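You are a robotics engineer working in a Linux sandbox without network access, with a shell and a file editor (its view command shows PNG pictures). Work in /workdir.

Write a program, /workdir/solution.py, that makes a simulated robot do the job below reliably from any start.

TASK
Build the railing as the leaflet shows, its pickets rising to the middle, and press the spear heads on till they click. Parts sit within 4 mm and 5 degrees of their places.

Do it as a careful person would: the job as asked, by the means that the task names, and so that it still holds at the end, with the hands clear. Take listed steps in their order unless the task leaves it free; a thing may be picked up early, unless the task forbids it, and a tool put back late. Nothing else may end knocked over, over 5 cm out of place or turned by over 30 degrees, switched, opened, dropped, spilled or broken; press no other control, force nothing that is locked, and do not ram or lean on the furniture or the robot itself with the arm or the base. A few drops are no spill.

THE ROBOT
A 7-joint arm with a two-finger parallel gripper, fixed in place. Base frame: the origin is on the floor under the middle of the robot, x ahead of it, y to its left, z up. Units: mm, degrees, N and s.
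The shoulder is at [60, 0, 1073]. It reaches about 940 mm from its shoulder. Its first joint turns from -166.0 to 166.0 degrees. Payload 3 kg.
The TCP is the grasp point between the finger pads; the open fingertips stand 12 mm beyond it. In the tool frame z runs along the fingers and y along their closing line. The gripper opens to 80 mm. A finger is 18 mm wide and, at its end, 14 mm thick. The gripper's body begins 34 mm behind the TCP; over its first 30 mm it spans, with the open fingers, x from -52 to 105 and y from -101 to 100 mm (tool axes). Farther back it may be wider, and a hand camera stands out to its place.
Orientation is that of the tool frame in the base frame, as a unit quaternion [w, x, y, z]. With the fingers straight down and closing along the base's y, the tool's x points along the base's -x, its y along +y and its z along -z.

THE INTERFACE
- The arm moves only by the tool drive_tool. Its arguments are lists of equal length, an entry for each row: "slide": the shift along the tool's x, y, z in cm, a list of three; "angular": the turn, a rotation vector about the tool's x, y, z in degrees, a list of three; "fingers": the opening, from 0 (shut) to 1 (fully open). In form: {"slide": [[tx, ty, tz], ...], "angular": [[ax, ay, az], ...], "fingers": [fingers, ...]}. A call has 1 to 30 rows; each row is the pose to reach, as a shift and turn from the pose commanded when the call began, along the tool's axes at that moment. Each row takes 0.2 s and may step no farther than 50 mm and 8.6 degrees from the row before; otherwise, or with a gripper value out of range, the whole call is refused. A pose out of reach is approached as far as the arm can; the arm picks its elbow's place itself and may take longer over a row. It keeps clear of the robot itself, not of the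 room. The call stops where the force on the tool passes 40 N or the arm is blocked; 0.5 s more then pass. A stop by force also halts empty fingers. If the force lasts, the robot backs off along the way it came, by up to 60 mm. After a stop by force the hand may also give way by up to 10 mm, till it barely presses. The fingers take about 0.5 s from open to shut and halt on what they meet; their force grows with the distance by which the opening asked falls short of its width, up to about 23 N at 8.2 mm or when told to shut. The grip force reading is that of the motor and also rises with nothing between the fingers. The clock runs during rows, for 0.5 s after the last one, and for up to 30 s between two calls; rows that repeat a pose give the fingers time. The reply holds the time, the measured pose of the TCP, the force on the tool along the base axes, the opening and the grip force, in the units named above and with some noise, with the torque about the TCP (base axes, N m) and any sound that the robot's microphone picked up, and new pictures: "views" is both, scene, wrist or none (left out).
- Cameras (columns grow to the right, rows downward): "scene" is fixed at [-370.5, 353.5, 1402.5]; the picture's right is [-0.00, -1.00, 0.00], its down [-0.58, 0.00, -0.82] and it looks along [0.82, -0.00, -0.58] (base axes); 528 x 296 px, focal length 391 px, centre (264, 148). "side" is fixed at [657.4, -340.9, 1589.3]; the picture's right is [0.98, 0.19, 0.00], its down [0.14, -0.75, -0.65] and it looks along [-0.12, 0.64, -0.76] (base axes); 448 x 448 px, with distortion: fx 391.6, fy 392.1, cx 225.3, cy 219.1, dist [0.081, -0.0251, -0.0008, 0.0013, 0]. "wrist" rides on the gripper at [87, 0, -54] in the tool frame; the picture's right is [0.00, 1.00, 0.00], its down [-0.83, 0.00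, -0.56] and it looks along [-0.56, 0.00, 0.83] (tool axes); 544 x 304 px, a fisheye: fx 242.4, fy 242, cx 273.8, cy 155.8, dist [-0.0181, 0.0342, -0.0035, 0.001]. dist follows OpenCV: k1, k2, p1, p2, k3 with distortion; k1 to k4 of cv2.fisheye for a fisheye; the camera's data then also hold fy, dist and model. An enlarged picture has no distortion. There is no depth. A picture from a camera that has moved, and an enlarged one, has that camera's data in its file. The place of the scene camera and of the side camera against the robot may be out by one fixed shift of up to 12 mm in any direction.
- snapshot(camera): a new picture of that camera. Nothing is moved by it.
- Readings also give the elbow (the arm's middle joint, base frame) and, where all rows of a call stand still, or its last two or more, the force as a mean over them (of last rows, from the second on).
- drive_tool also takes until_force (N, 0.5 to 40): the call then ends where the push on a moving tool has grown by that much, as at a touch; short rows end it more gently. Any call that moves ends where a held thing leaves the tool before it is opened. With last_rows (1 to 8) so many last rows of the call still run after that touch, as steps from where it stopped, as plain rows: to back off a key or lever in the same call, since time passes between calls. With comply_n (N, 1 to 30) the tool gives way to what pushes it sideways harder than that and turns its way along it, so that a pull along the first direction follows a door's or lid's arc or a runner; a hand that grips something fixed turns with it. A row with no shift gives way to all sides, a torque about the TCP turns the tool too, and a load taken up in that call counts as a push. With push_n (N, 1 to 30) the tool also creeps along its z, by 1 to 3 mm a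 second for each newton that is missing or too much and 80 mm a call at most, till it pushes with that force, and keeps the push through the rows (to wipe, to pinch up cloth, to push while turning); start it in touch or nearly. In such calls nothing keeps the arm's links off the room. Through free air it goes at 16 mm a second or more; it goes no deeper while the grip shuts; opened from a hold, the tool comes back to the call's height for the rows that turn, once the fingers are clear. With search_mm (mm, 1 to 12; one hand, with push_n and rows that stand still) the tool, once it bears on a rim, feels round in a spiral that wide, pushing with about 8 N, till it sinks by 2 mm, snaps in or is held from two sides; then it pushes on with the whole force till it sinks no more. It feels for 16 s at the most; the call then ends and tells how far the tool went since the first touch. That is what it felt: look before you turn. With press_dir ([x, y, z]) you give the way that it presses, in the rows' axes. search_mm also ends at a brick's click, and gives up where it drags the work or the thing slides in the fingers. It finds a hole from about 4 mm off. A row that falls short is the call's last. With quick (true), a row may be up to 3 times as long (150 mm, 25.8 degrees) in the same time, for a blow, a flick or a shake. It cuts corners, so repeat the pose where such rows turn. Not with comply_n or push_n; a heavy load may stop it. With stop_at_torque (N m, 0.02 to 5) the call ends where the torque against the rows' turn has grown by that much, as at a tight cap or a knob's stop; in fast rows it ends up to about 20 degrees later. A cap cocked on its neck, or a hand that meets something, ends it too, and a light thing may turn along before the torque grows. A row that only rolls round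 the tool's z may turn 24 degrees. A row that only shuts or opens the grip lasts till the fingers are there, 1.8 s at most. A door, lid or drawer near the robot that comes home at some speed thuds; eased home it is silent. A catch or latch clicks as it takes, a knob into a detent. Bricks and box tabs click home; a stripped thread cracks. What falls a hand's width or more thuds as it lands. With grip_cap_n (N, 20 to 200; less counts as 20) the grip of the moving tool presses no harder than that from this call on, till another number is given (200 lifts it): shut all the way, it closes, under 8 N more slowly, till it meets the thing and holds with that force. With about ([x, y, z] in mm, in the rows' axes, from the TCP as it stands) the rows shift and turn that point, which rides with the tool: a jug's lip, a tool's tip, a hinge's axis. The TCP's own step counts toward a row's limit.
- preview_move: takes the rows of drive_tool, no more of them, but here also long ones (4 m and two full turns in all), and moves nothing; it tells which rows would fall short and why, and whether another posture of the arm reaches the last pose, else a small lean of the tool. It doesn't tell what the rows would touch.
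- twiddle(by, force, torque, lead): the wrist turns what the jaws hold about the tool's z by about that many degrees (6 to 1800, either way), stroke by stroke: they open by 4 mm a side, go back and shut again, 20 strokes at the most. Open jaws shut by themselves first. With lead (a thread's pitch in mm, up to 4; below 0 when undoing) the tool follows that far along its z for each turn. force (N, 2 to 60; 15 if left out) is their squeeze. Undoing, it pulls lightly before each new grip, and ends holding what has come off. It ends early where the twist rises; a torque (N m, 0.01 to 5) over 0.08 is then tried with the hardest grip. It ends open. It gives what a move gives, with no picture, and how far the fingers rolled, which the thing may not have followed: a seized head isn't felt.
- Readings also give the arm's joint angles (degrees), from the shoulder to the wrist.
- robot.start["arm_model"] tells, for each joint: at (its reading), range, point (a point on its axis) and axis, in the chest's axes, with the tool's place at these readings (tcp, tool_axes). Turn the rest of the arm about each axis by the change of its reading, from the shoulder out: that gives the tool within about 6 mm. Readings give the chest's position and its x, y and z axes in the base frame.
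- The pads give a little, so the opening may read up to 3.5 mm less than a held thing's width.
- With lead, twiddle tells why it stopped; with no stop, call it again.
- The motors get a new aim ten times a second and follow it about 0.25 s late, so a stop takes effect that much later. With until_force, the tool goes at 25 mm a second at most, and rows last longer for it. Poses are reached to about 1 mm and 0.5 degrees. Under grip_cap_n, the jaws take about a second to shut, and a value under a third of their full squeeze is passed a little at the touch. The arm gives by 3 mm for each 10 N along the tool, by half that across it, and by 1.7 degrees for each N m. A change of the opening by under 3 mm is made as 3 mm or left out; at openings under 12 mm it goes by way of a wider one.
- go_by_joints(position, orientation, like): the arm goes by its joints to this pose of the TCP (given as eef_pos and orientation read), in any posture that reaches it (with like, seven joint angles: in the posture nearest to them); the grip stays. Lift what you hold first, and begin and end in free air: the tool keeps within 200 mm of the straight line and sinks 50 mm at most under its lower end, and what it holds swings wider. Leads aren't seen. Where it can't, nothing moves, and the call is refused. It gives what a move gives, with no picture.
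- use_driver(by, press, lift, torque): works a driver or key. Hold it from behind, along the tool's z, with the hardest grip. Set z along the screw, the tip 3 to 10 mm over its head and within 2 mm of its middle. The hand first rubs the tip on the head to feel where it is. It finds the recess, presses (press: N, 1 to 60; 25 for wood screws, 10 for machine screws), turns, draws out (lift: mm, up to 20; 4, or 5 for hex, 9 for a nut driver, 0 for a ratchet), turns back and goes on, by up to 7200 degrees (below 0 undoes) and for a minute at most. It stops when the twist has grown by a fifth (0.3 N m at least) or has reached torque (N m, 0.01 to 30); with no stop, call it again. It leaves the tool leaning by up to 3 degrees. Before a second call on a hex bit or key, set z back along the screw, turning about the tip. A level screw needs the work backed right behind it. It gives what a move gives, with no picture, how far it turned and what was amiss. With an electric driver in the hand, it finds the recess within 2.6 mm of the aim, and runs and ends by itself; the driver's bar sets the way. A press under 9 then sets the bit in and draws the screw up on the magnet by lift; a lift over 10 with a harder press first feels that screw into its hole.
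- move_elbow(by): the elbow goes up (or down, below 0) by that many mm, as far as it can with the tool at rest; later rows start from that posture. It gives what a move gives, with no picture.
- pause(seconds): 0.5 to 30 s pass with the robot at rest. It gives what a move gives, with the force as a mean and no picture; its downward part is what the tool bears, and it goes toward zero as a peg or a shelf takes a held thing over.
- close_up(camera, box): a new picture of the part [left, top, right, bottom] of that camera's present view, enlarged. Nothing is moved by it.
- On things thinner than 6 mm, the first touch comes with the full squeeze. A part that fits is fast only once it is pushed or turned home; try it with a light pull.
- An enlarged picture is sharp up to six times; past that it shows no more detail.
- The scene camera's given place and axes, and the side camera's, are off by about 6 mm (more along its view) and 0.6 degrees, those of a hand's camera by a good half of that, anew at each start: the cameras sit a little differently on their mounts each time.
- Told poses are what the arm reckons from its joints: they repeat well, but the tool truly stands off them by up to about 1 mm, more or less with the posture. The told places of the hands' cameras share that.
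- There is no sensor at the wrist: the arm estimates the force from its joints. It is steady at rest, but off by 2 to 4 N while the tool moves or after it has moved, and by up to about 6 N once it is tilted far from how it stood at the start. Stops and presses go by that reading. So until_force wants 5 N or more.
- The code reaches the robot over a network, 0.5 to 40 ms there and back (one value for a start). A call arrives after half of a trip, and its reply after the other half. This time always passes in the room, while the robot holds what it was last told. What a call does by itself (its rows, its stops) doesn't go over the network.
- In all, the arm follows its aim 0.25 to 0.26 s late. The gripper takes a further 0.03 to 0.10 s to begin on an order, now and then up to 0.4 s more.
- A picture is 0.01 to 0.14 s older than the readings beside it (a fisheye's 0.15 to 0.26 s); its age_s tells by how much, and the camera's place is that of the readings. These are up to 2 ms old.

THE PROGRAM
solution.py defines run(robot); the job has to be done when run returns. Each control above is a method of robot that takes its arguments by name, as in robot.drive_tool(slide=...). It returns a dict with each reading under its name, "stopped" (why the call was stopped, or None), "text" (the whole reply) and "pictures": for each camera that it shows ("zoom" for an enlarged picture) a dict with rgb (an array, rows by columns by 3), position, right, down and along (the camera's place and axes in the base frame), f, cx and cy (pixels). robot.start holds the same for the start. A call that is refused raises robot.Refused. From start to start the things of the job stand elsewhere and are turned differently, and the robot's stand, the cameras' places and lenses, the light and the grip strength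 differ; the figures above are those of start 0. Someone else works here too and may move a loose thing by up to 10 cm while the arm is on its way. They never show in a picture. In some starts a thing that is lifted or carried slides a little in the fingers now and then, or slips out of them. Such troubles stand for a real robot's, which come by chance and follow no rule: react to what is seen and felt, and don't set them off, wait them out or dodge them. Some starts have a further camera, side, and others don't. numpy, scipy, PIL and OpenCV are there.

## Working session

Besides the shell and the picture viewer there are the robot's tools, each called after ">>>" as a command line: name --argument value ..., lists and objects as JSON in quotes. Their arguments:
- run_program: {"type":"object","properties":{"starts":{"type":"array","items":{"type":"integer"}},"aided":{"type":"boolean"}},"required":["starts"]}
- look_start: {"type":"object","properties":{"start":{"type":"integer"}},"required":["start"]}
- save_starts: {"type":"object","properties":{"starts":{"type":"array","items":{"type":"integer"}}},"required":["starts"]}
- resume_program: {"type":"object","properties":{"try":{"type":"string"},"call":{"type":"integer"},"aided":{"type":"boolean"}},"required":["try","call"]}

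Start 0 reads:
clock: 0.0
eef_pos: [425.2, -20.2, 1014.1]
orientation: [0.0, 0.0, 1.0, 0.0]
force: [0.0, 0.0, 0.0]
torque: [0.0, 0.0, 0.0]
finger_gap: 80.1
finger_force: 0.1
joint angles: [-1.9, -28.2, -1.3, 155.9, -0.8, 52.3, -2.5]
elbow: [-17.0, 0.8, 1389.9]
chest position: [-0.1, -0.1, 1073.0]
chest axes: [[1.0, 0.0, 0.0], [0.0, 1.0, 0.0], [0.0, 0.0, 1.0]]
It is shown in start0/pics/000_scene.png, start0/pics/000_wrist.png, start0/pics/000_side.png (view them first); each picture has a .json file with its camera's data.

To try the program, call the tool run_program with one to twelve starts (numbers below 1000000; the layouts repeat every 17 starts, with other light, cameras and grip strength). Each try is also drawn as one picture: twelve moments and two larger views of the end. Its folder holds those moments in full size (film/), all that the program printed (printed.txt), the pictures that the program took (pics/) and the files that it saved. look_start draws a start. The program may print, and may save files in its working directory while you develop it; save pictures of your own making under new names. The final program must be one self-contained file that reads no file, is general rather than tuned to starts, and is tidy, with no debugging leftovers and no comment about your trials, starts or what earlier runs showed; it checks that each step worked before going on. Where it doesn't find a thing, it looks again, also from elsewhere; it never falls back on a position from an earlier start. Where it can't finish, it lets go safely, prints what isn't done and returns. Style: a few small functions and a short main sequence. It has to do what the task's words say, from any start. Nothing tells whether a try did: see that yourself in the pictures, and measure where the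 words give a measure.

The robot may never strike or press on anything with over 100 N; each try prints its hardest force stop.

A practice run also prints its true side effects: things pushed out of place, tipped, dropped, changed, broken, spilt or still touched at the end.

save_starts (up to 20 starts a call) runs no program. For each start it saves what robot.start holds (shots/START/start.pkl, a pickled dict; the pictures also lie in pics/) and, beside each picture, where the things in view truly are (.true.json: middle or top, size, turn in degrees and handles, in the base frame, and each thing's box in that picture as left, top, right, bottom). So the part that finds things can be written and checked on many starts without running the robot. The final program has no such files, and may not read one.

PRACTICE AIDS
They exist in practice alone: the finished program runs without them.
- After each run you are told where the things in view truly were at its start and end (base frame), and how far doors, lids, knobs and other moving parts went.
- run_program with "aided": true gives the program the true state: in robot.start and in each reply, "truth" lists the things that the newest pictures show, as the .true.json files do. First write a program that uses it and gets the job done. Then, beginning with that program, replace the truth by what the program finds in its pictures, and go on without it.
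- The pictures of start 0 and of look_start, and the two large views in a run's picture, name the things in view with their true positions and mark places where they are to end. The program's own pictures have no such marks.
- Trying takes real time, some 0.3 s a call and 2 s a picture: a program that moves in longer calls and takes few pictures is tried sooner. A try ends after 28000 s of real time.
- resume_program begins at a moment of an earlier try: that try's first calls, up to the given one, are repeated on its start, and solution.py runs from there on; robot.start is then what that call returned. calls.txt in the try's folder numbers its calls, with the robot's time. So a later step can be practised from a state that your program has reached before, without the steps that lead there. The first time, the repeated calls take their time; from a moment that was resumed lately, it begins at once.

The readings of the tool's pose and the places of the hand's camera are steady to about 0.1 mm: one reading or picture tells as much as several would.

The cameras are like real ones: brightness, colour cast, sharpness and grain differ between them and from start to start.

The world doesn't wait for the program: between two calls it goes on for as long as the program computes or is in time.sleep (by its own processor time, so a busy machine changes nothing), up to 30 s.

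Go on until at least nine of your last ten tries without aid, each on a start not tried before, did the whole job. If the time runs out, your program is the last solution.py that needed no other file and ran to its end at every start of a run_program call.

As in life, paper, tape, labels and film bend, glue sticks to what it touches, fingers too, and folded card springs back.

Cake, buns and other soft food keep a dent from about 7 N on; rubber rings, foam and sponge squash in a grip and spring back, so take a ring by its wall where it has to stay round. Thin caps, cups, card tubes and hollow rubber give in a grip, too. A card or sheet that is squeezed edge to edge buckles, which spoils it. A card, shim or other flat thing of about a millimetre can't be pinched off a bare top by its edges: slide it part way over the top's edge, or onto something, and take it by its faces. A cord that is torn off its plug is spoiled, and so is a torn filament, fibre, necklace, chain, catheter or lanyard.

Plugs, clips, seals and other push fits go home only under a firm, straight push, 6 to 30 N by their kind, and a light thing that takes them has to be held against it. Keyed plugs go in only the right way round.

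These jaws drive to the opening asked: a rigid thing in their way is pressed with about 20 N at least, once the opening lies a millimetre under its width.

```bash
cd /workdir; ls -laR . | head -50; cat start0/pics/*.json; nproc; python3 -c "import cv2, scipy, numpy; print(cv2.__version__, scipy.__version__, numpy.__version__)"; pip list 2>/dev/null
```

```text
.:
total 16
drwxr-xr-x  4 agent agent 4096 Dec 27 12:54 .
drwxr-xr-x 22 root  root  4096 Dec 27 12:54 ..
drwxr-xr-x  2 agent agent 4096 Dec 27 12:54 pics
drwxr-xr-x  3 agent agent 4096 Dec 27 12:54 start0

./pics:
total 8
drwxr-xr-x 2 agent agent 4096 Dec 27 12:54 .
drwxr-xr-x 4 agent agent 4096 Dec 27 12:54 ..

./start0:
total 12
drwxr-xr-x 3 agent agent 4096 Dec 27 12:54 .
drwxr-xr-x 4 agent agent 4096 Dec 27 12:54 ..
drwxr-xr-x 2 agent agent 4096 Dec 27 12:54 pics

./start0/pics:
total 860
drwxr-xr-x 2 agent agent   4096 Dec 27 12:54 .
drwxr-xr-x 3 agent agent   4096 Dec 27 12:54 ..
-rw-r--r-- 1 agent agent    192 Jan  1  1970 000_scene.json
-rw-r--r-- 1 agent agent 266872 Jan  1  1970 000_scene.png
-rw-r--r-- 1 agent agent    273 Jan  1  1970 000_side.json
-rw-r--r-- 1 agent agent 329632 Jan  1  1970 000_side.png
-rw-r--r-- 1 agent agent    266 Jan  1  1970 000_wrist.json
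-rw-r--r-- 1 agent agent 256718 Jan  1  1970 000_wrist.png
{"position": [-370.5, 353.5, 1402.5], "right": [-0.001, -1.0, 0.0], "down": [-0.577, 0.0006, -0.8168], "along": [0.8168, -0.0009, -0.577], "f": 391.4, "cx": 264.0, "cy": 148.0, "age_s": 0.042}{"position": [657.4, -340.9, 1589.3], "right": [0.9817, 0.1906, 0.0], "down": [0.1447, -0.7451, -0.6511], "along": [-0.1241, 0.6391, -0.759], "f": 391.6, "cx": 225.3, "cy": 219.1, "fy": 392.1, "dist": [0.081, -0.0251, -0.0008, 0.0013, 0], "model": "radial", "age_s": 0.037}{"position": [337.7, -20.9, 1067.7], "right": [0.0004, 1.0, 0.0015], "down": [0.8265, -0.0011, 0.563], "along": [0.563, 0.001, -0.8265], "f": 242.4, "cx": 273.8, "cy": 155.8, "fy": 242.0, "dist": [-0.0181, 0.0342, -0.0035, 0.001], "model": "fisheye", "age_s": 0.165}2
4.12.0 1.16.1 2.3.5
```

View /workdir/start0/pics/000_scene.png

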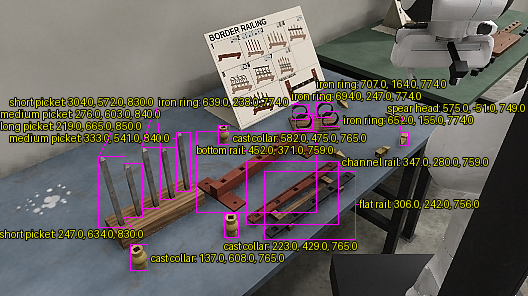

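View /workdir/start0/pics/000_wrist.png

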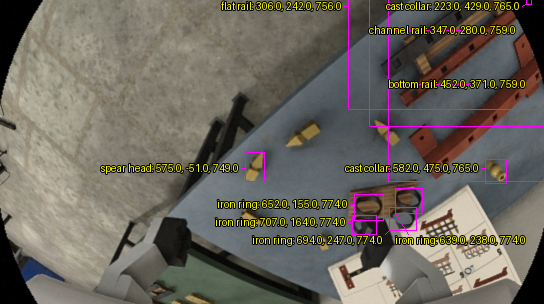

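View /workdir/start0/pics/000_side.png

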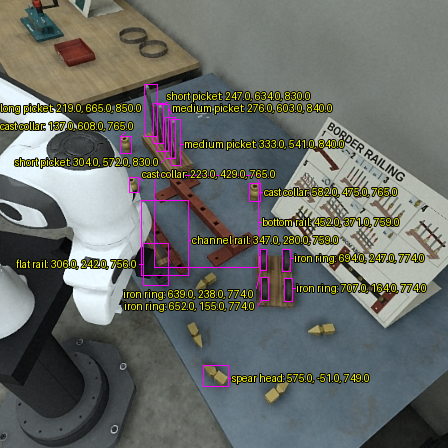

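>>> save_starts --starts '[0,1,2,3,4,5,6,7,8,9,10,11,12,13,14,15,16]'

```text
shots/0: start.pkl, pics/000_scene.true.json, pics/000_wrist.true.json, pics/000_side.true.json
shots/1: start.pkl, pics/000_scene.true.json, pics/000_wrist.true.json, pics/000_side.true.json
shots/2: start.pkl, pics/000_scene.true.json, pics/000_wrist.true.json, pics/000_side.true.json
shots/3: start.pkl, pics/000_scene.true.json, pics/000_wrist.true.json, pics/000_side.true.json
shots/4: start.pkl, pics/000_scene.true.json, pics/000_wrist.true.json, pics/000_side.true.json
shots/5: start.pkl, pics/000_scene.true.json, pics/000_wrist.true.json, pics/000_side.true.json
shots/6: start.pkl, pics/000_scene.true.json, pics/000_wrist.true.json, pics/000_side.true.json
shots/7: start.pkl, pics/000_scene.true.json, pics/000_wrist.true.json, pics/000_side.true.json
shots/8: start.pkl, pics/000_scene.true.json, pics/000_wrist.true.json, pics/000_side.true.json
shots/9: start.pkl, pics/000_scene.true.json, pics/000_wrist.true.json, pics/000_side.true.json
shots/10: start.pkl, pics/000_scene.true.json, pics/000_wrist.true.json, pics/000_side.true.json
shots/11: start.pkl, pics/000_scene.true.json, pics/000_wrist.true.json, pics/000_side.true.json
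shots/12: start.pkl, pics/000_scene.true.json, pics/000_wrist.true.json, pics/000_side.true.json
shots/13: start.pkl, pics/000_scene.true.json, pics/000_wrist.true.json, pics/000_side.true.json
shots/14: start.pkl, pics/000_scene.true.json, pics/000_wrist.true.json, pics/000_side.true.json
shots/15: start.pkl, pics/000_scene.true.json, pics/000_wrist.true.json, pics/000_side.true.json
shots/16: start.pkl, pics/000_scene.true.json, pics/000_wrist.true.json, pics/000_side.true.json
```

```bash
cd /workdir; ls -R shots | head -40; cat shots/0/pics/*scene*.true.json
```

```text
shots:
0
1
10
11
12
13
14
15
16
2
3
4
5
6
7
8
9

shots/0:
pics
start.pkl

shots/0/pics:
000_scene.json
000_scene.png
000_scene.true.json
000_side.json
000_side.png
000_side.true.json
000_wrist.json
000_wrist.png
000_wrist.true.json

shots/1:
pics
start.pkl

shots/1/pics:
000_scene.json
{"time_s": 0.0, "things": [{"name": "bottom rail", "centre": [452.0, 371.0, 759.0], "size": [320.0, 140.0, 38.0], "yaw": -43.0, "tilt": 0, "foot_top_z": [740.0, 778.0], "box": [196, 131, 316, 212]}, {"name": "short picket", "centre": [247.0, 634.0, 830.0], "size": [10.0, 10.0, 170.0], "yaw": -47.0, "tilt": 0, "foot_top_z": [745.0, 915.0], "box": [123, 163, 142, 217]}, {"name": "medium picket", "centre": [333.0, 541.0, 840.0], "size": [10.0, 10.0, 190.0], "yaw": -47.0, "tilt": 0, "foot_top_z": [745.0, 935.0], "box": [176, 132, 190, 191]}, {"name": "long picket", "centre": [219.0, 665.0, 850.0], "size": [10.0, 10.0, 210.0], "yaw": -47.0, "tilt": 0, "foot_top_z": [745.0, 955.0], "box": [98, 156, 125, 227]}, {"name": "medium picket", "centre": [276.0, 603.0, 840.0], "size": [10.0, 10.0, 190.0], "yaw": -47.0, "tilt": 0, "foot_top_z": [745.0, 935.0], "box": [141, 147, 159, 208]}, {"name": "short picket", "centre": [304.0, 572.0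, 830.0], "size": [10.0, 10.0, 170.0], "yaw": -47.0, "tilt": 0, "foot_top_z": [745.0, 915.0], "box": [160, 147, 175, 199]}, {"name": "cast collar", "centre": [223.0, 429.0, 765.0], "size": [30.0, 30.0, 50.0], "yaw": -176.0, "tilt": 0, "foot_top_z": [740.0, 790.0], "box": [224, 213, 238, 237]}, {"name": "cast collar", "centre": [582.0, 475.0, 765.0], "size": [30.0, 30.0, 50.0], "yaw": 114.0, "tilt": 0, "foot_top_z": [740.0, 790.0], "box": [218, 125, 229, 144]}, {"name": "cast collar", "centre": [137.0, 608.0, 765.0], "size": [30.0, 30.0, 50.0], "yaw": -45.0, "tilt": 0, "foot_top_z": [740.0, 790.0], "box": [130, 244, 147, 270]}, {"name": "channel rail", "centre": [347.0, 280.0, 759.0], "size": [300.0, 24.0, 10.0], "yaw": -47.0, "tilt": 0, "foot_top_z": [754.0, 764.0], "box": [246, 161, 338, 224]}, {"name": "flat rail", "centre": [306.0, 242.0, 756.0], "size": [300.0, 24.0, 5.0], "yaw": -47.0, "tilt": 0, "foot_top_z": [754.0, 759.0], "box": [264, 171, 355, 239]}, {"name": "iron ring", "centre": [639.0, 238.0, 774.0], "size": [51.0, 51.0, 12.0], "yaw": -81.0, "tilt": 90, "foot_top_z": [748.0, 799.0], "box": [295, 113, 312, 129]}, {"name": "iron ring", "centre": [694.0, 247.0, 774.0], "size": [51.0, 51.0, 12.0], "yaw": -81.0, "tilt": 90, "foot_top_z": [748.0, 799.0], "box": [291, 104, 308, 119]}, {"name": "iron ring", "centre": [652.0, 155.0, 774.0], "size": [51.0, 51.0, 12.0], "yaw": -81.0, "tilt": 90, "foot_top_z": [748.0, 799.0], "box": [321, 111, 339, 126]}, {"name": "iron ring", "centre": [707.0, 164.0, 774.0], "size": [51.0, 51.0, 12.0], "yaw": -81.0, "tilt": 90, "foot_top_z": [748.0, 799.0], "box": [316, 102, 333, 117]}, {"name": "spear head", "centre": [575.0, -51.0, 749.0], "size": [18.0, 18.0, 58.0], "yaw": -25.0, "tilt": 89, "foot_top_z": [739.0, 758.0], "box": [399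, 132, 408, 145]}]}
```

```bash
cd /workdir; cat > solution.py <<'E'
import numpy as np, cv2
def run(robot):
    print({k:v for k,v in robot.start.items() if k!='pictures'})
    for cam,box in [('side',[260,110,448,330]),('side',[300,115,400,215]),('side',[348,150,448,250]),('side',[270,160,370,260]),('side',[320,220,420,320]),('scene',[200,0,340,130]),('scene',[205,5,275,65]),('scene',[255,5,325,65]),('scene',[215,55,285,125]),('scene',[265,45,335,115]),('scene',[90,120,220,280]),('scene',[190,120,360,250]),('side',[110,70,220,200]),('side',[130,160,270,300]),('side',[170,240,340,410])]:
        r=robot.close_up(camera=cam,box=box)
        print(r['text'], {k:(v.shape if k=='rgb' else v) for k,v in r['pictures']['zoom'].items()})
E
python3 - <<'E'
import pickle,json
s=pickle.load(open('shots/0/start.pkl','rb'))
for k,v in s.items():
    if k!='pictures': print(k,v)
for k,v in s['pictures'].items(): print(k,{a:b for a,b in v.items() if a!='rgb'})
for i in range(17):
    T={}
    for c in ['scene','wrist','side']:
        for t in json.load(open(f'shots/{i}/pics/000_{c}.true.json'))['things']:
            T[(t['name'],tuple(t['centre']))]=t
    print('---',i)
    for k in sorted(T): t=T[k]; print('  ',t['name'],t['centre'],t['size'],t['yaw'],t['tilt'],t['foot_top_z'],{a:b for a,b in t.items() if a not in ('name','centre','size','yaw','tilt','foot_top_z','box')})
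    if i>3: break
E
```

```text
stopped None
text clock: 0.0
eef_pos: [425.2, -20.2, 1014.1]
orientation: [0.0, 0.0, 1.0, 0.0]
force: [0.0, 0.0, 0.0]
torque: [0.0, 0.0, 0.0]
finger_gap: 80.1
finger_force: 0.1
joint angles: [-1.9, -28.2, -1.3, 155.9, -0.8, 52.3, -2.5]
elbow: [-17.0, 0.8, 1389.9]
chest position: [-0.1, -0.1, 1073.0]
chest axes: [[1.0, 0.0, 0.0], [0.0, 1.0, 0.0], [0.0, 0.0, 1.0]]
clock 0.0
eef_pos [425.2, -20.2, 1014.1]
orientation [0.0, 0.0, 1.0, 0.0]
force [0.0, 0.0, 0.0]
torque [0.0, 0.0, 0.0]
finger_gap 80.1
finger_force 0.1
joint angles [-1.9, -28.2, -1.3, 155.9, -0.8, 52.3, -2.5]
elbow [-17.0, 0.8, 1389.9]
chest position [-0.1, -0.1, 1073.0]
chest axes [[1.0, 0.0, 0.0], [0.0, 1.0, 0.0], [0.0, 0.0, 1.0]]
arm_model {'at': [-1.85, -28.25, -1.34, 155.91, -0.78, 52.28, -2.54], 'range': [[-164.0, 164.0], [-99.0, 99.0], [-164.0, 164.0], [6.0, 174.0], [-164.0, 164.0], [-33.0, 179.0], [-209.0, 119.0]], 'point': [[60.0, 0.0, 0.0], [60.0, 0.0, 0.0], [-89.5, 4.8, 278.4], [-16.9, 0.6, 317.4], [337.0, -16.3, 148.0], [337.0, -16.3, 148.0], [425.0, -20.2, 41.1]], 'axis': [[0.0, 0.0, 1.0], [0.0323, 0.9995, 0.0], [-0.4731, 0.0153, 0.8809], [0.053, 0.9985, 0.0111], [0.7908, -0.0351, -0.6111], [0.0447, 0.999, 0.0003], [0.0008, 0.0003, -1.0]], 'slides': [False, False, False, False, False, False, False], 'tcp': [425.1, -20.2, -58.9], 'tool_axes': [[-1.0, 0.0004, -0.0008], [0.0004, 1.0, 0.0003], [0.0008, 0.0003, -1.0]]}
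scene {'position': array([-370.5,  353.5, 1402.5]), 'right': array([-0.001, -1.   ,  0.   ]), 'down': array([-5.770e-01,  6.000e-04, -8.168e-01]), 'along': array([ 0.8168, -0.0009, -0.577 ]), 'f': 391.4, 'cx': 264.0, 'cy': 148.0, 'age_s': 0.042}
wrist {'position': array([ 337.7,  -20.9, 1067.7]), 'right': array([4.0e-04, 1.0e+00, 1.5e-03]), 'down': array([ 0.8265, -0.0011,  0.563 ]), 'along': array([ 0.563 ,  0.001 , -0.8265]), 'f': 242.4, 'cx': 273.8, 'cy': 155.8, 'fy': 242.0, 'dist': array([-0.0181,  0.0342, -0.0035,  0.001 ]), 'model': 'fisheye', 'age_s': 0.165}
side {'position': array([ 657.4, -340.9, 1589.3]), 'right': array([0.9817, 0.1906, 0.    ]), 'down': array([ 0.1447, -0.7451, -0.6511]), 'along': array([-0.1241,  0.6391, -0.759 ]), 'f': 391.6, 'cx': 225.3, 'cy': 219.1, 'fy': 392.1, 'dist': array([ 0.081 , -0.0251, -0.0008,  0.0013,  0.    ]), 'model': 'radial', 'age_s': 0.037}
--- 0
   bottom rail [452.0, 371.0, 759.0] [320.0, 140.0, 38.0] -43.0 0 [740.0, 778.0] {}
   cast collar [137.0, 608.0, 765.0] [30.0, 30.0, 50.0] -45.0 0 [740.0, 790.0] {}
   cast collar [223.0, 429.0, 765.0] [30.0, 30.0, 50.0] -176.0 0 [740.0, 790.0] {}
   cast collar [582.0, 475.0, 765.0] [30.0, 30.0, 50.0] 114.0 0 [740.0, 790.0] {}
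   channel rail [347.0, 280.0, 759.0] [300.0, 24.0, 10.0] -47.0 0 [754.0, 764.0] {}
   flat rail [306.0, 242.0, 756.0] [300.0, 24.0, 5.0] -47.0 0 [754.0, 759.0] {}
   iron ring [639.0, 238.0, 774.0] [51.0, 51.0, 12.0] -81.0 90 [748.0, 799.0] {}
   iron ring [652.0, 155.0, 774.0] [51.0, 51.0, 12.0] -81.0 90 [748.0, 799.0] {}
   iron ring [694.0, 247.0, 774.0] [51.0, 51.0, 12.0] -81.0 90 [748.0, 799.0] {}
   iron ring [707.0, 164.0, 774.0] [51.0, 51.0, 12.0] -81.0 90 [748.0, 799.0] {}
   long picket [219.0, 665.0, 850.0] [10.0, 10.0, 210.0] -47.0 0 [745.0, 955.0] {}
   medium picket [276.0, 603.0, 840.0] [10.0, 10.0, 190.0] -47.0 0 [745.0, 935.0] {}
   medium picket [333.0, 541.0, 840.0] [10.0, 10.0, 190.0] -47.0 0 [745.0, 935.0] {}
   short picket [247.0, 634.0, 830.0] [10.0, 10.0, 170.0] -47.0 0 [745.0, 915.0] {}
   short picket [304.0, 572.0, 830.0] [10.0, 10.0, 170.0] -47.0 0 [745.0, 915.0] {}
   spear head [575.0, -51.0, 749.0] [18.0, 18.0, 58.0] -25.0 89 [739.0, 758.0] {}
--- 1
   bottom rail [536.0, 469.0, 759.0] [320.0, 140.0, 38.0] -40.0 0 [740.0, 778.0] {}
   cast collar [191.0, 638.0, 765.0] [30.0, 30.0, 50.0] -50.0 0 [740.0, 790.0] {}
   cast collar [276.0, 532.0, 765.0] [30.0, 30.0, 50.0] 115.0 0 [740.0, 790.0] {}
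   cast collar [631.0, 654.0, 765.0] [30.0, 30.0, 50.0] -116.0 0 [740.0, 790.0] {}
   channel rail [400.0, 390.0, 759.0] [300.0, 24.0, 10.0] -48.0 0 [754.0, 764.0] {}
   flat rail [358.0, 352.0, 756.0] [300.0, 24.0, 5.0] -48.0 0 [754.0, 759.0] {}
   iron ring [744.0, 267.0, 774.0] [51.0, 51.0, 12.0] -46.0 90 [748.0, 799.0] {}
   iron ring [785.0, 306.0, 774.0] [51.0, 51.0, 12.0] -46.0 90 [748.0, 799.0] {}
   iron ring [803.0, 207.0, 774.0] [51.0, 51.0, 12.0] -46.0 90 [748.0, 799.0] {}
   iron ring [843.0, 246.0, 774.0] [51.0, 51.0, 12.0] -46.0 90 [748.0, 799.0] {}
   long picket [250.0, 777.0, 850.0] [10.0, 10.0, 210.0] -36.0 0 [745.0, 955.0] {}
   medium picket [318.0, 727.0, 840.0] [10.0, 10.0, 190.0] -36.0 0 [745.0, 935.0] {}
   medium picket [386.0, 678.0, 840.0] [10.0, 10.0, 190.0] -36.0 0 [745.0, 935.0] {}
   short picket [284.0, 752.0, 830.0] [10.0, 10.0, 170.0] -36.0 0 [745.0, 915.0] {}
   short picket [352.0, 703.0, 830.0] [10.0, 10.0, 170.0] -36.0 0 [745.0, 915.0] {}
   spear head [732.0, 204.0, 749.0] [18.0, 18.0, 58.0] 145.0 89 [739.0, 758.0] {}
--- 2
   bottom rail [544.0, 551.0, 759.0] [320.0, 140.0, 38.0] 45.0 0 [740.0, 778.0] {}
   cast collar [137.0, 852.0, 765.0] [30.0, 30.0, 50.0] 158.0 0 [740.0, 790.0] {}
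   cast collar [174.0, 589.0, 765.0] [30.0, 30.0, 50.0] -109.0 0 [740.0, 790.0] {}
   cast collar [384.0, 745.0, 765.0] [30.0, 30.0, 50.0] 14.0 0 [740.0, 790.0] {}
   channel rail [401.0, 404.0, 759.0] [300.0, 24.0, 10.0] -41.0 0 [754.0, 764.0] {}
   flat rail [364.0, 362.0, 756.0] [300.0, 24.0, 5.0] -41.0 0 [754.0, 759.0] {}
   iron ring [720.0, 289.0, 774.0] [51.0, 51.0, 12.0] -48.0 90 [748.0, 799.0] {}
   iron ring [761.0, 326.0, 774.0] [51.0, 51.0, 12.0] -48.0 90 [748.0, 799.0] {}
   iron ring [775.0, 226.0, 774.0] [51.0, 51.0, 12.0] -48.0 90 [748.0, 799.0] {}
   iron ring [817.0, 263.0, 774.0] [51.0, 51.0, 12.0] -48.0 90 [748.0, 799.0] {}
   long picket [231.0, 750.0, 850.0] [10.0, 10.0, 210.0] -53.0 0 [745.0, 955.0] {}
   medium picket [281.0, 683.0, 840.0] [10.0, 10.0, 190.0] -53.0 0 [745.0, 935.0] {}
   medium picket [332.0, 616.0, 840.0] [10.0, 10.0, 190.0] -53.0 0 [745.0, 935.0] {}
   short picket [256.0, 716.0, 830.0] [10.0, 10.0, 170.0] -53.0 0 [745.0, 915.0] {}
   short picket [307.0, 649.0, 830.0] [10.0, 10.0, 170.0] -53.0 0 [745.0, 915.0] {}
   spear head [618.0, 168.0, 749.0] [18.0, 18.0, 58.0] 136.0 89 [739.0, 758.0] {}
--- 3
   bottom rail [398.0, 490.0, 759.0] [320.0, 140.0, 38.0] -41.0 0 [740.0, 778.0] {}
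   cast collar [52.0, 573.0, 765.0] [30.0, 30.0, 50.0] -142.0 0 [740.0, 790.0] {}
   cast collar [52.0, 687.0, 765.0] [30.0, 30.0, 50.0] 111.0 0 [740.0, 790.0] {}
   cast collar [271.0, 777.0, 765.0] [30.0, 30.0, 50.0] 71.0 0 [740.0, 790.0] {}
   channel rail [296.0, 428.0, 759.0] [300.0, 24.0, 10.0] -43.0 0 [754.0, 764.0] {}
   flat rail [258.0, 387.0, 756.0] [300.0, 24.0, 5.0] -43.0 0 [754.0, 759.0] {}
   iron ring [620.0, 276.0, 774.0] [51.0, 51.0, 12.0] -38.0 90 [748.0, 799.0] {}
   iron ring [655.0, 320.0, 774.0] [51.0, 51.0, 12.0] -38.0 90 [748.0, 799.0] {}
   iron ring [686.0, 224.0, 774.0] [51.0, 51.0, 12.0] -38.0 90 [748.0, 799.0] {}
   iron ring [721.0, 268.0, 774.0] [51.0, 51.0, 12.0] -38.0 90 [748.0, 799.0] {}
   long picket [155.0, 772.0, 850.0] [10.0, 10.0, 210.0] -43.0 0 [745.0, 955.0] {}
   medium picket [216.0, 716.0, 840.0] [10.0, 10.0, 190.0] -43.0 0 [745.0, 935.0] {}
   medium picket [278.0, 659.0, 840.0] [10.0, 10.0, 190.0] -43.0 0 [745.0, 935.0] {}
   short picket [185.0, 744.0, 830.0] [10.0, 10.0, 170.0] -43.0 0 [745.0, 915.0] {}
   short picket [247.0, 687.0, 830.0] [10.0, 10.0, 170.0] -43.0 0 [745.0, 915.0] {}
   spear head [571.0, 540.0, 749.0] [18.0, 18.0, 58.0] 146.0 89 [739.0, 758.0] {}
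--- 4
   bottom rail [385.0, 489.0, 759.0] [320.0, 140.0, 38.0] -41.0 0 [740.0, 778.0] {}
   cast collar [125.0, 540.0, 765.0] [30.0, 30.0, 50.0] 43.0 0 [740.0, 790.0] {}
   cast collar [178.0, 581.0, 765.0] [30.0, 30.0, 50.0] 170.0 0 [740.0, 790.0] {}
   cast collar [422.0, 658.0, 765.0] [30.0, 30.0, 50.0] -36.0 0 [740.0, 790.0] {}
   channel rail [287.0, 389.0, 759.0] [300.0, 24.0, 10.0] -40.0 0 [754.0, 764.0] {}
   flat rail [251.0, 346.0, 756.0] [300.0, 24.0, 5.0] -40.0 0 [754.0, 759.0] {}
   iron ring [584.0, 236.0, 774.0] [51.0, 51.0, 12.0] -10.0 90 [748.0, 799.0] {}
   iron ring [594.0, 291.0, 774.0] [51.0, 51.0, 12.0] -10.0 90 [748.0, 799.0] {}
   iron ring [667.0, 222.0, 774.0] [51.0, 51.0, 12.0] -10.0 90 [748.0, 799.0] {}
   iron ring [677.0, 277.0, 774.0] [51.0, 51.0, 12.0] -10.0 90 [748.0, 799.0] {}
   long picket [128.0, 758.0, 850.0] [10.0, 10.0, 210.0] -24.0 0 [745.0, 955.0] {}
   medium picket [204.0, 723.0, 840.0] [10.0, 10.0, 190.0] -24.0 0 [745.0, 935.0] {}
   medium picket [281.0, 689.0, 840.0] [10.0, 10.0, 190.0] -24.0 0 [745.0, 935.0] {}
   short picket [166.0, 741.0, 830.0] [10.0, 10.0, 170.0] -24.0 0 [745.0, 915.0] {}
   short picket [243.0, 706.0, 830.0] [10.0, 10.0, 170.0] -24.0 0 [745.0, 915.0] {}
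   spear head [696.0, 98.0, 749.0] [18.0, 18.0, 58.0] 48.0 89 [739.0, 758.0] {}
```

>>> run_program --starts '[0]' --aided true

```text
start 0: the program ran to its end; ended at 0 s after 15 calls; force stops 0; side effects: none; picture: runs/002_start0/film.png
truly, at the start (base frame, mm): bottom rail middle [452.0, 371.0, 759.0], turned -43.0 degrees; short picket middle [247.0, 634.0, 830.0], turned -47.0 degrees; medium picket middle [333.0, 541.0, 840.0], turned -47.0 degrees; long picket middle [219.0, 665.0, 850.0], turned -47.0 degrees; medium picket middle [276.0, 603.0, 840.0], turned -47.0 degrees; short picket middle [304.0, 572.0, 830.0], turned -47.0 degrees; cast collar middle [223.0, 429.0, 765.0], turned -176.0 degrees; cast collar middle [582.0, 475.0, 765.0], turned 114.0 degrees; cast collar middle [137.0, 608.0, 765.0], turned -45.0 degrees; channel rail middle [347.0, 280.0, 759.0], turned -47.0 degrees; flat rail middle [306.0, 242.0, 756.0], turned -47.0 degrees; iron ring middle [639.0, 238.0, 774.0], turned -81.0 degrees; iron ring middle [694.0, 247.0, 774.0], turned -81.0 degrees; iron ring middle [652.0, 155.0, 774.0], turned -81.0 degrees; iron ring middle [707.0, 164.0, 774.0], turned -81.0 degrees; spear head middle [575.0, -51.0, 749.0], turned -25.0 degrees
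truly, at the end (base frame, mm): bottom rail middle [452.0, 371.0, 759.0], turned -43.0 degrees; short picket middle [247.0, 634.0, 830.0], turned -47.0 degrees; medium picket middle [333.0, 541.0, 840.0], turned -47.0 degrees; long picket middle [219.0, 665.0, 850.0], turned -47.0 degrees; medium picket middle [276.0, 603.0, 840.0], turned -47.0 degrees; short picket middle [304.0, 572.0, 830.0], turned -47.0 degrees; cast collar middle [223.0, 429.0, 765.0], turned -176.0 degrees; cast collar middle [582.0, 475.0, 765.0], turned 114.0 degrees; cast collar middle [137.0, 608.0, 765.0], turned -45.0 degrees; channel rail middle [347.0, 280.0, 759.0], turned -47.0 degrees; flat rail middle [306.0, 242.0, 756.0], turned -47.0 degrees; iron ring middle [639.0, 238.0, 774.0], turned -81.0 degrees; iron ring middle [694.0, 247.0, 774.0], turned -81.0 degrees; iron ring middle [652.0, 155.0, 774.0], turned -81.0 degrees; iron ring middle [707.0, 164.0, 774.0], turned -81.0 degrees; spear head middle [575.0, -51.0, 749.0], turned -25.0 degrees
 382.4, 'cy': 705.5, 'age_s': 0.049, 'rgb': (296, 528, 3)}
4.93 times; it has an f, cx and cy of its own {'position': array([-370.5,  353.5, 1402.5]), 'right': array([-0.001, -1.   ,  0.   ]), 'down': array([-5.770e-01,  6.000e-04, -8.168e-01]), 'along': array([ 0.8168, -0.0009, -0.577 ]), 'f': 1930.8, 'cx': 135.7, 'cy': 705.5, 'age_s': 0.036, 'rgb': (296, 528, 3)}
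4.23 times; it has an f, cx and cy of its own {'position': array([-370.5,  353.5, 1402.5]), 'right': array([-0.001, -1.   ,  0.   ]), 'down': array([-5.770e-01,  6.000e-04, -8.168e-01]), 'along': array([ 0.8168, -0.0009, -0.577 ]), 'f': 1655.0, 'cx': 323.2, 'cy': 393.3, 'age_s': 0.046, 'rgb': (296, 528, 3)}
4.23 times; it has an f, cx and cy of its own {'position': array([-370.5,  353.5, 1402.5]), 'right': array([-0.001, -1.   ,  0.   ]), 'down': array([-5.770e-01,  6.000e-04, -8.168e-01]), 'along': array([ 0.8168, -0.0009, -0.577 ]), 'f': 1655.0, 'cx': 111.8, 'cy': 435.5, 'age_s': 0.043, 'rgb': (296, 528, 3)}
1.85 times; it has an f, cx and cy of its own {'position': array([-370.5,  353.5, 1402.5]), 'right': array([-0.001, -1.   ,  0.   ]), 'down': array([-5.770e-01,  6.000e-04, -8.168e-01]), 'along': array([ 0.8168, -0.0009, -0.577 ]), 'f': 724.0, 'cx': 465.6, 'cy': 51.8, 'age_s': 0.043, 'rgb': (296, 528, 3)}
2.28 times; it has an f, cx and cy of its own {'position': array([-370.5,  353.5, 1402.5]), 'right': array([-0.001, -1.   ,  0.   ]), 'down': array([-5.770e-01,  6.000e-04, -8.168e-01]), 'along': array([ 0.8168, -0.0009, -0.577 ]), 'f': 891.1, 'cx': 239.0, 'cy': 63.8, 'age_s': 0.029, 'rgb': (296, 528, 3)}
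3.49 times; it has an f, cx and cy of its own {'position': array([ 657.4, -340.9, 1589.3]), 'right': array([0.9817, 0.1906, 0.    ]), 'down': array([ 0.1447, -0.7451, -0.6511]), 'along': array([-0.1241,  0.6391, -0.759 ]), 'f': 1367.8, 'cx': 433.3, 'cy': 513.9, 'age_s': 0.045, 'rgb': (448, 448, 3)}
3.21 times; it has an f, cx and cy of its own {'position': array([ 657.4, -340.9, 1589.3]), 'right': array([0.9817, 0.1906, 0.    ]), 'down': array([ 0.1447, -0.7451, -0.6511]), 'along': array([-0.1241,  0.6391, -0.759 ]), 'f': 1257.1, 'cx': 304.6, 'cy': 189.2, 'age_s': 0.032, 'rgb': (448, 448, 3)}
2.65 times; it has an f, cx and cy of its own {'position': array([ 657.4, -340.9, 1589.3]), 'right': array([0.9817, 0.1906, 0.    ]), 'down': array([ 0.1447, -0.7451, -0.6511]), 'along': array([-0.1241,  0.6391, -0.759 ]), 'f': 1038.4, 'cx': 146.2, 'cy': -52.3, 'age_s': 0.052, 'rgb': (448, 448, 3)}
```

```bash
cd /workdir; ls -R runs | head -80; cat runs/002_start0/calls.txt; mkdir -p tools tmp; cat > tools/mont.py <<'E'
import sys, cv2, numpy as np
def mont(files, out, cols=3, scale=1.0):
    ims=[cv2.imread(f) if isinstance(f,str) else f for f in files]
    ims=[cv2.resize(i,None,fx=scale,fy=scale,interpolation=cv2.INTER_CUBIC) for i in ims]
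    h=max(i.shape[0] for i in ims); w=max(i.shape[1] for i in ims)
    rows=(len(ims)+cols-1)//cols
    M=np.zeros((rows*h,cols*w,3),np.uint8)
    for k,i in enumerate(ims):
        M[k//cols*h:k//cols*h+i.shape[0],k%cols*w:k%cols*w+i.shape[1]]=i
    cv2.imwrite(out,M)
if __name__=='__main__':
    mont(sys.argv[4:],sys.argv[1],int(sys.argv[2]),float(sys.argv[3]))
E
```

```text
runs:
002_start0

runs/002_start0:
calls.txt
film
film.png
pics
printed.txt
solution.py

runs/002_start0/film:
00_0s.png
01_0s.png
02_0s.png
03_0s.png
04_0s.png
05_0s.png
06_0s.png
07_0s.png
08_0s.png
09_0s.png
10_0s.png
11_0s.png

runs/002_start0/pics:
000_scene.json
000_scene.png
000_side.json
000_side.png
000_wrist.json
000_wrist.png
001_zoom.json
001_zoom.png
002_zoom.json
002_zoom.png
003_zoom.json
003_zoom.png
004_zoom.json
004_zoom.png
005_zoom.json
005_zoom.png
006_zoom.json
006_zoom.png
007_zoom.json
007_zoom.png
008_zoom.json
008_zoom.png
009_zoom.json
009_zoom.png
010_zoom.json
010_zoom.png
011_zoom.json
011_zoom.png
012_zoom.json
012_zoom.png
013_zoom.json
013_zoom.png
014_zoom.json
014_zoom.png
015_zoom.json
015_zoom.png
1 0.0 s close_up
2 0.1 s close_up
3 0.1 s close_up
4 0.1 s close_up
5 0.1 s close_up
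6 0.1 s close_up
7 0.1 s close_up
8 0.2 s close_up
9 0.2 s close_up
10 0.2 s close_up
11 0.2 s close_up
12 0.2 s close_up
13 0.2 s close_up
14 0.3 s close_up
15 0.3 s close_up
```

```bash
cd /workdir; P=runs/002_start0/pics; python3 tools/mont.py tmp/a.png 2 2 $P/002_zoom.png $P/003_zoom.png $P/004_zoom.png $P/005_zoom.png;  python3 tools/mont.py tmp/b.png 2 1.8 $P/007_zoom.png $P/008_zoom.png $P/009_zoom.png $P/010_zoom.png $P/011_zoom.png $P/012_zoom.png; python3 tools/mont.py tmp/c.png 2 2 $P/001_zoom.png $P/013_zoom.png $P/014_zoom.png $P/015_zoom.png
```

```text
(no output)
```

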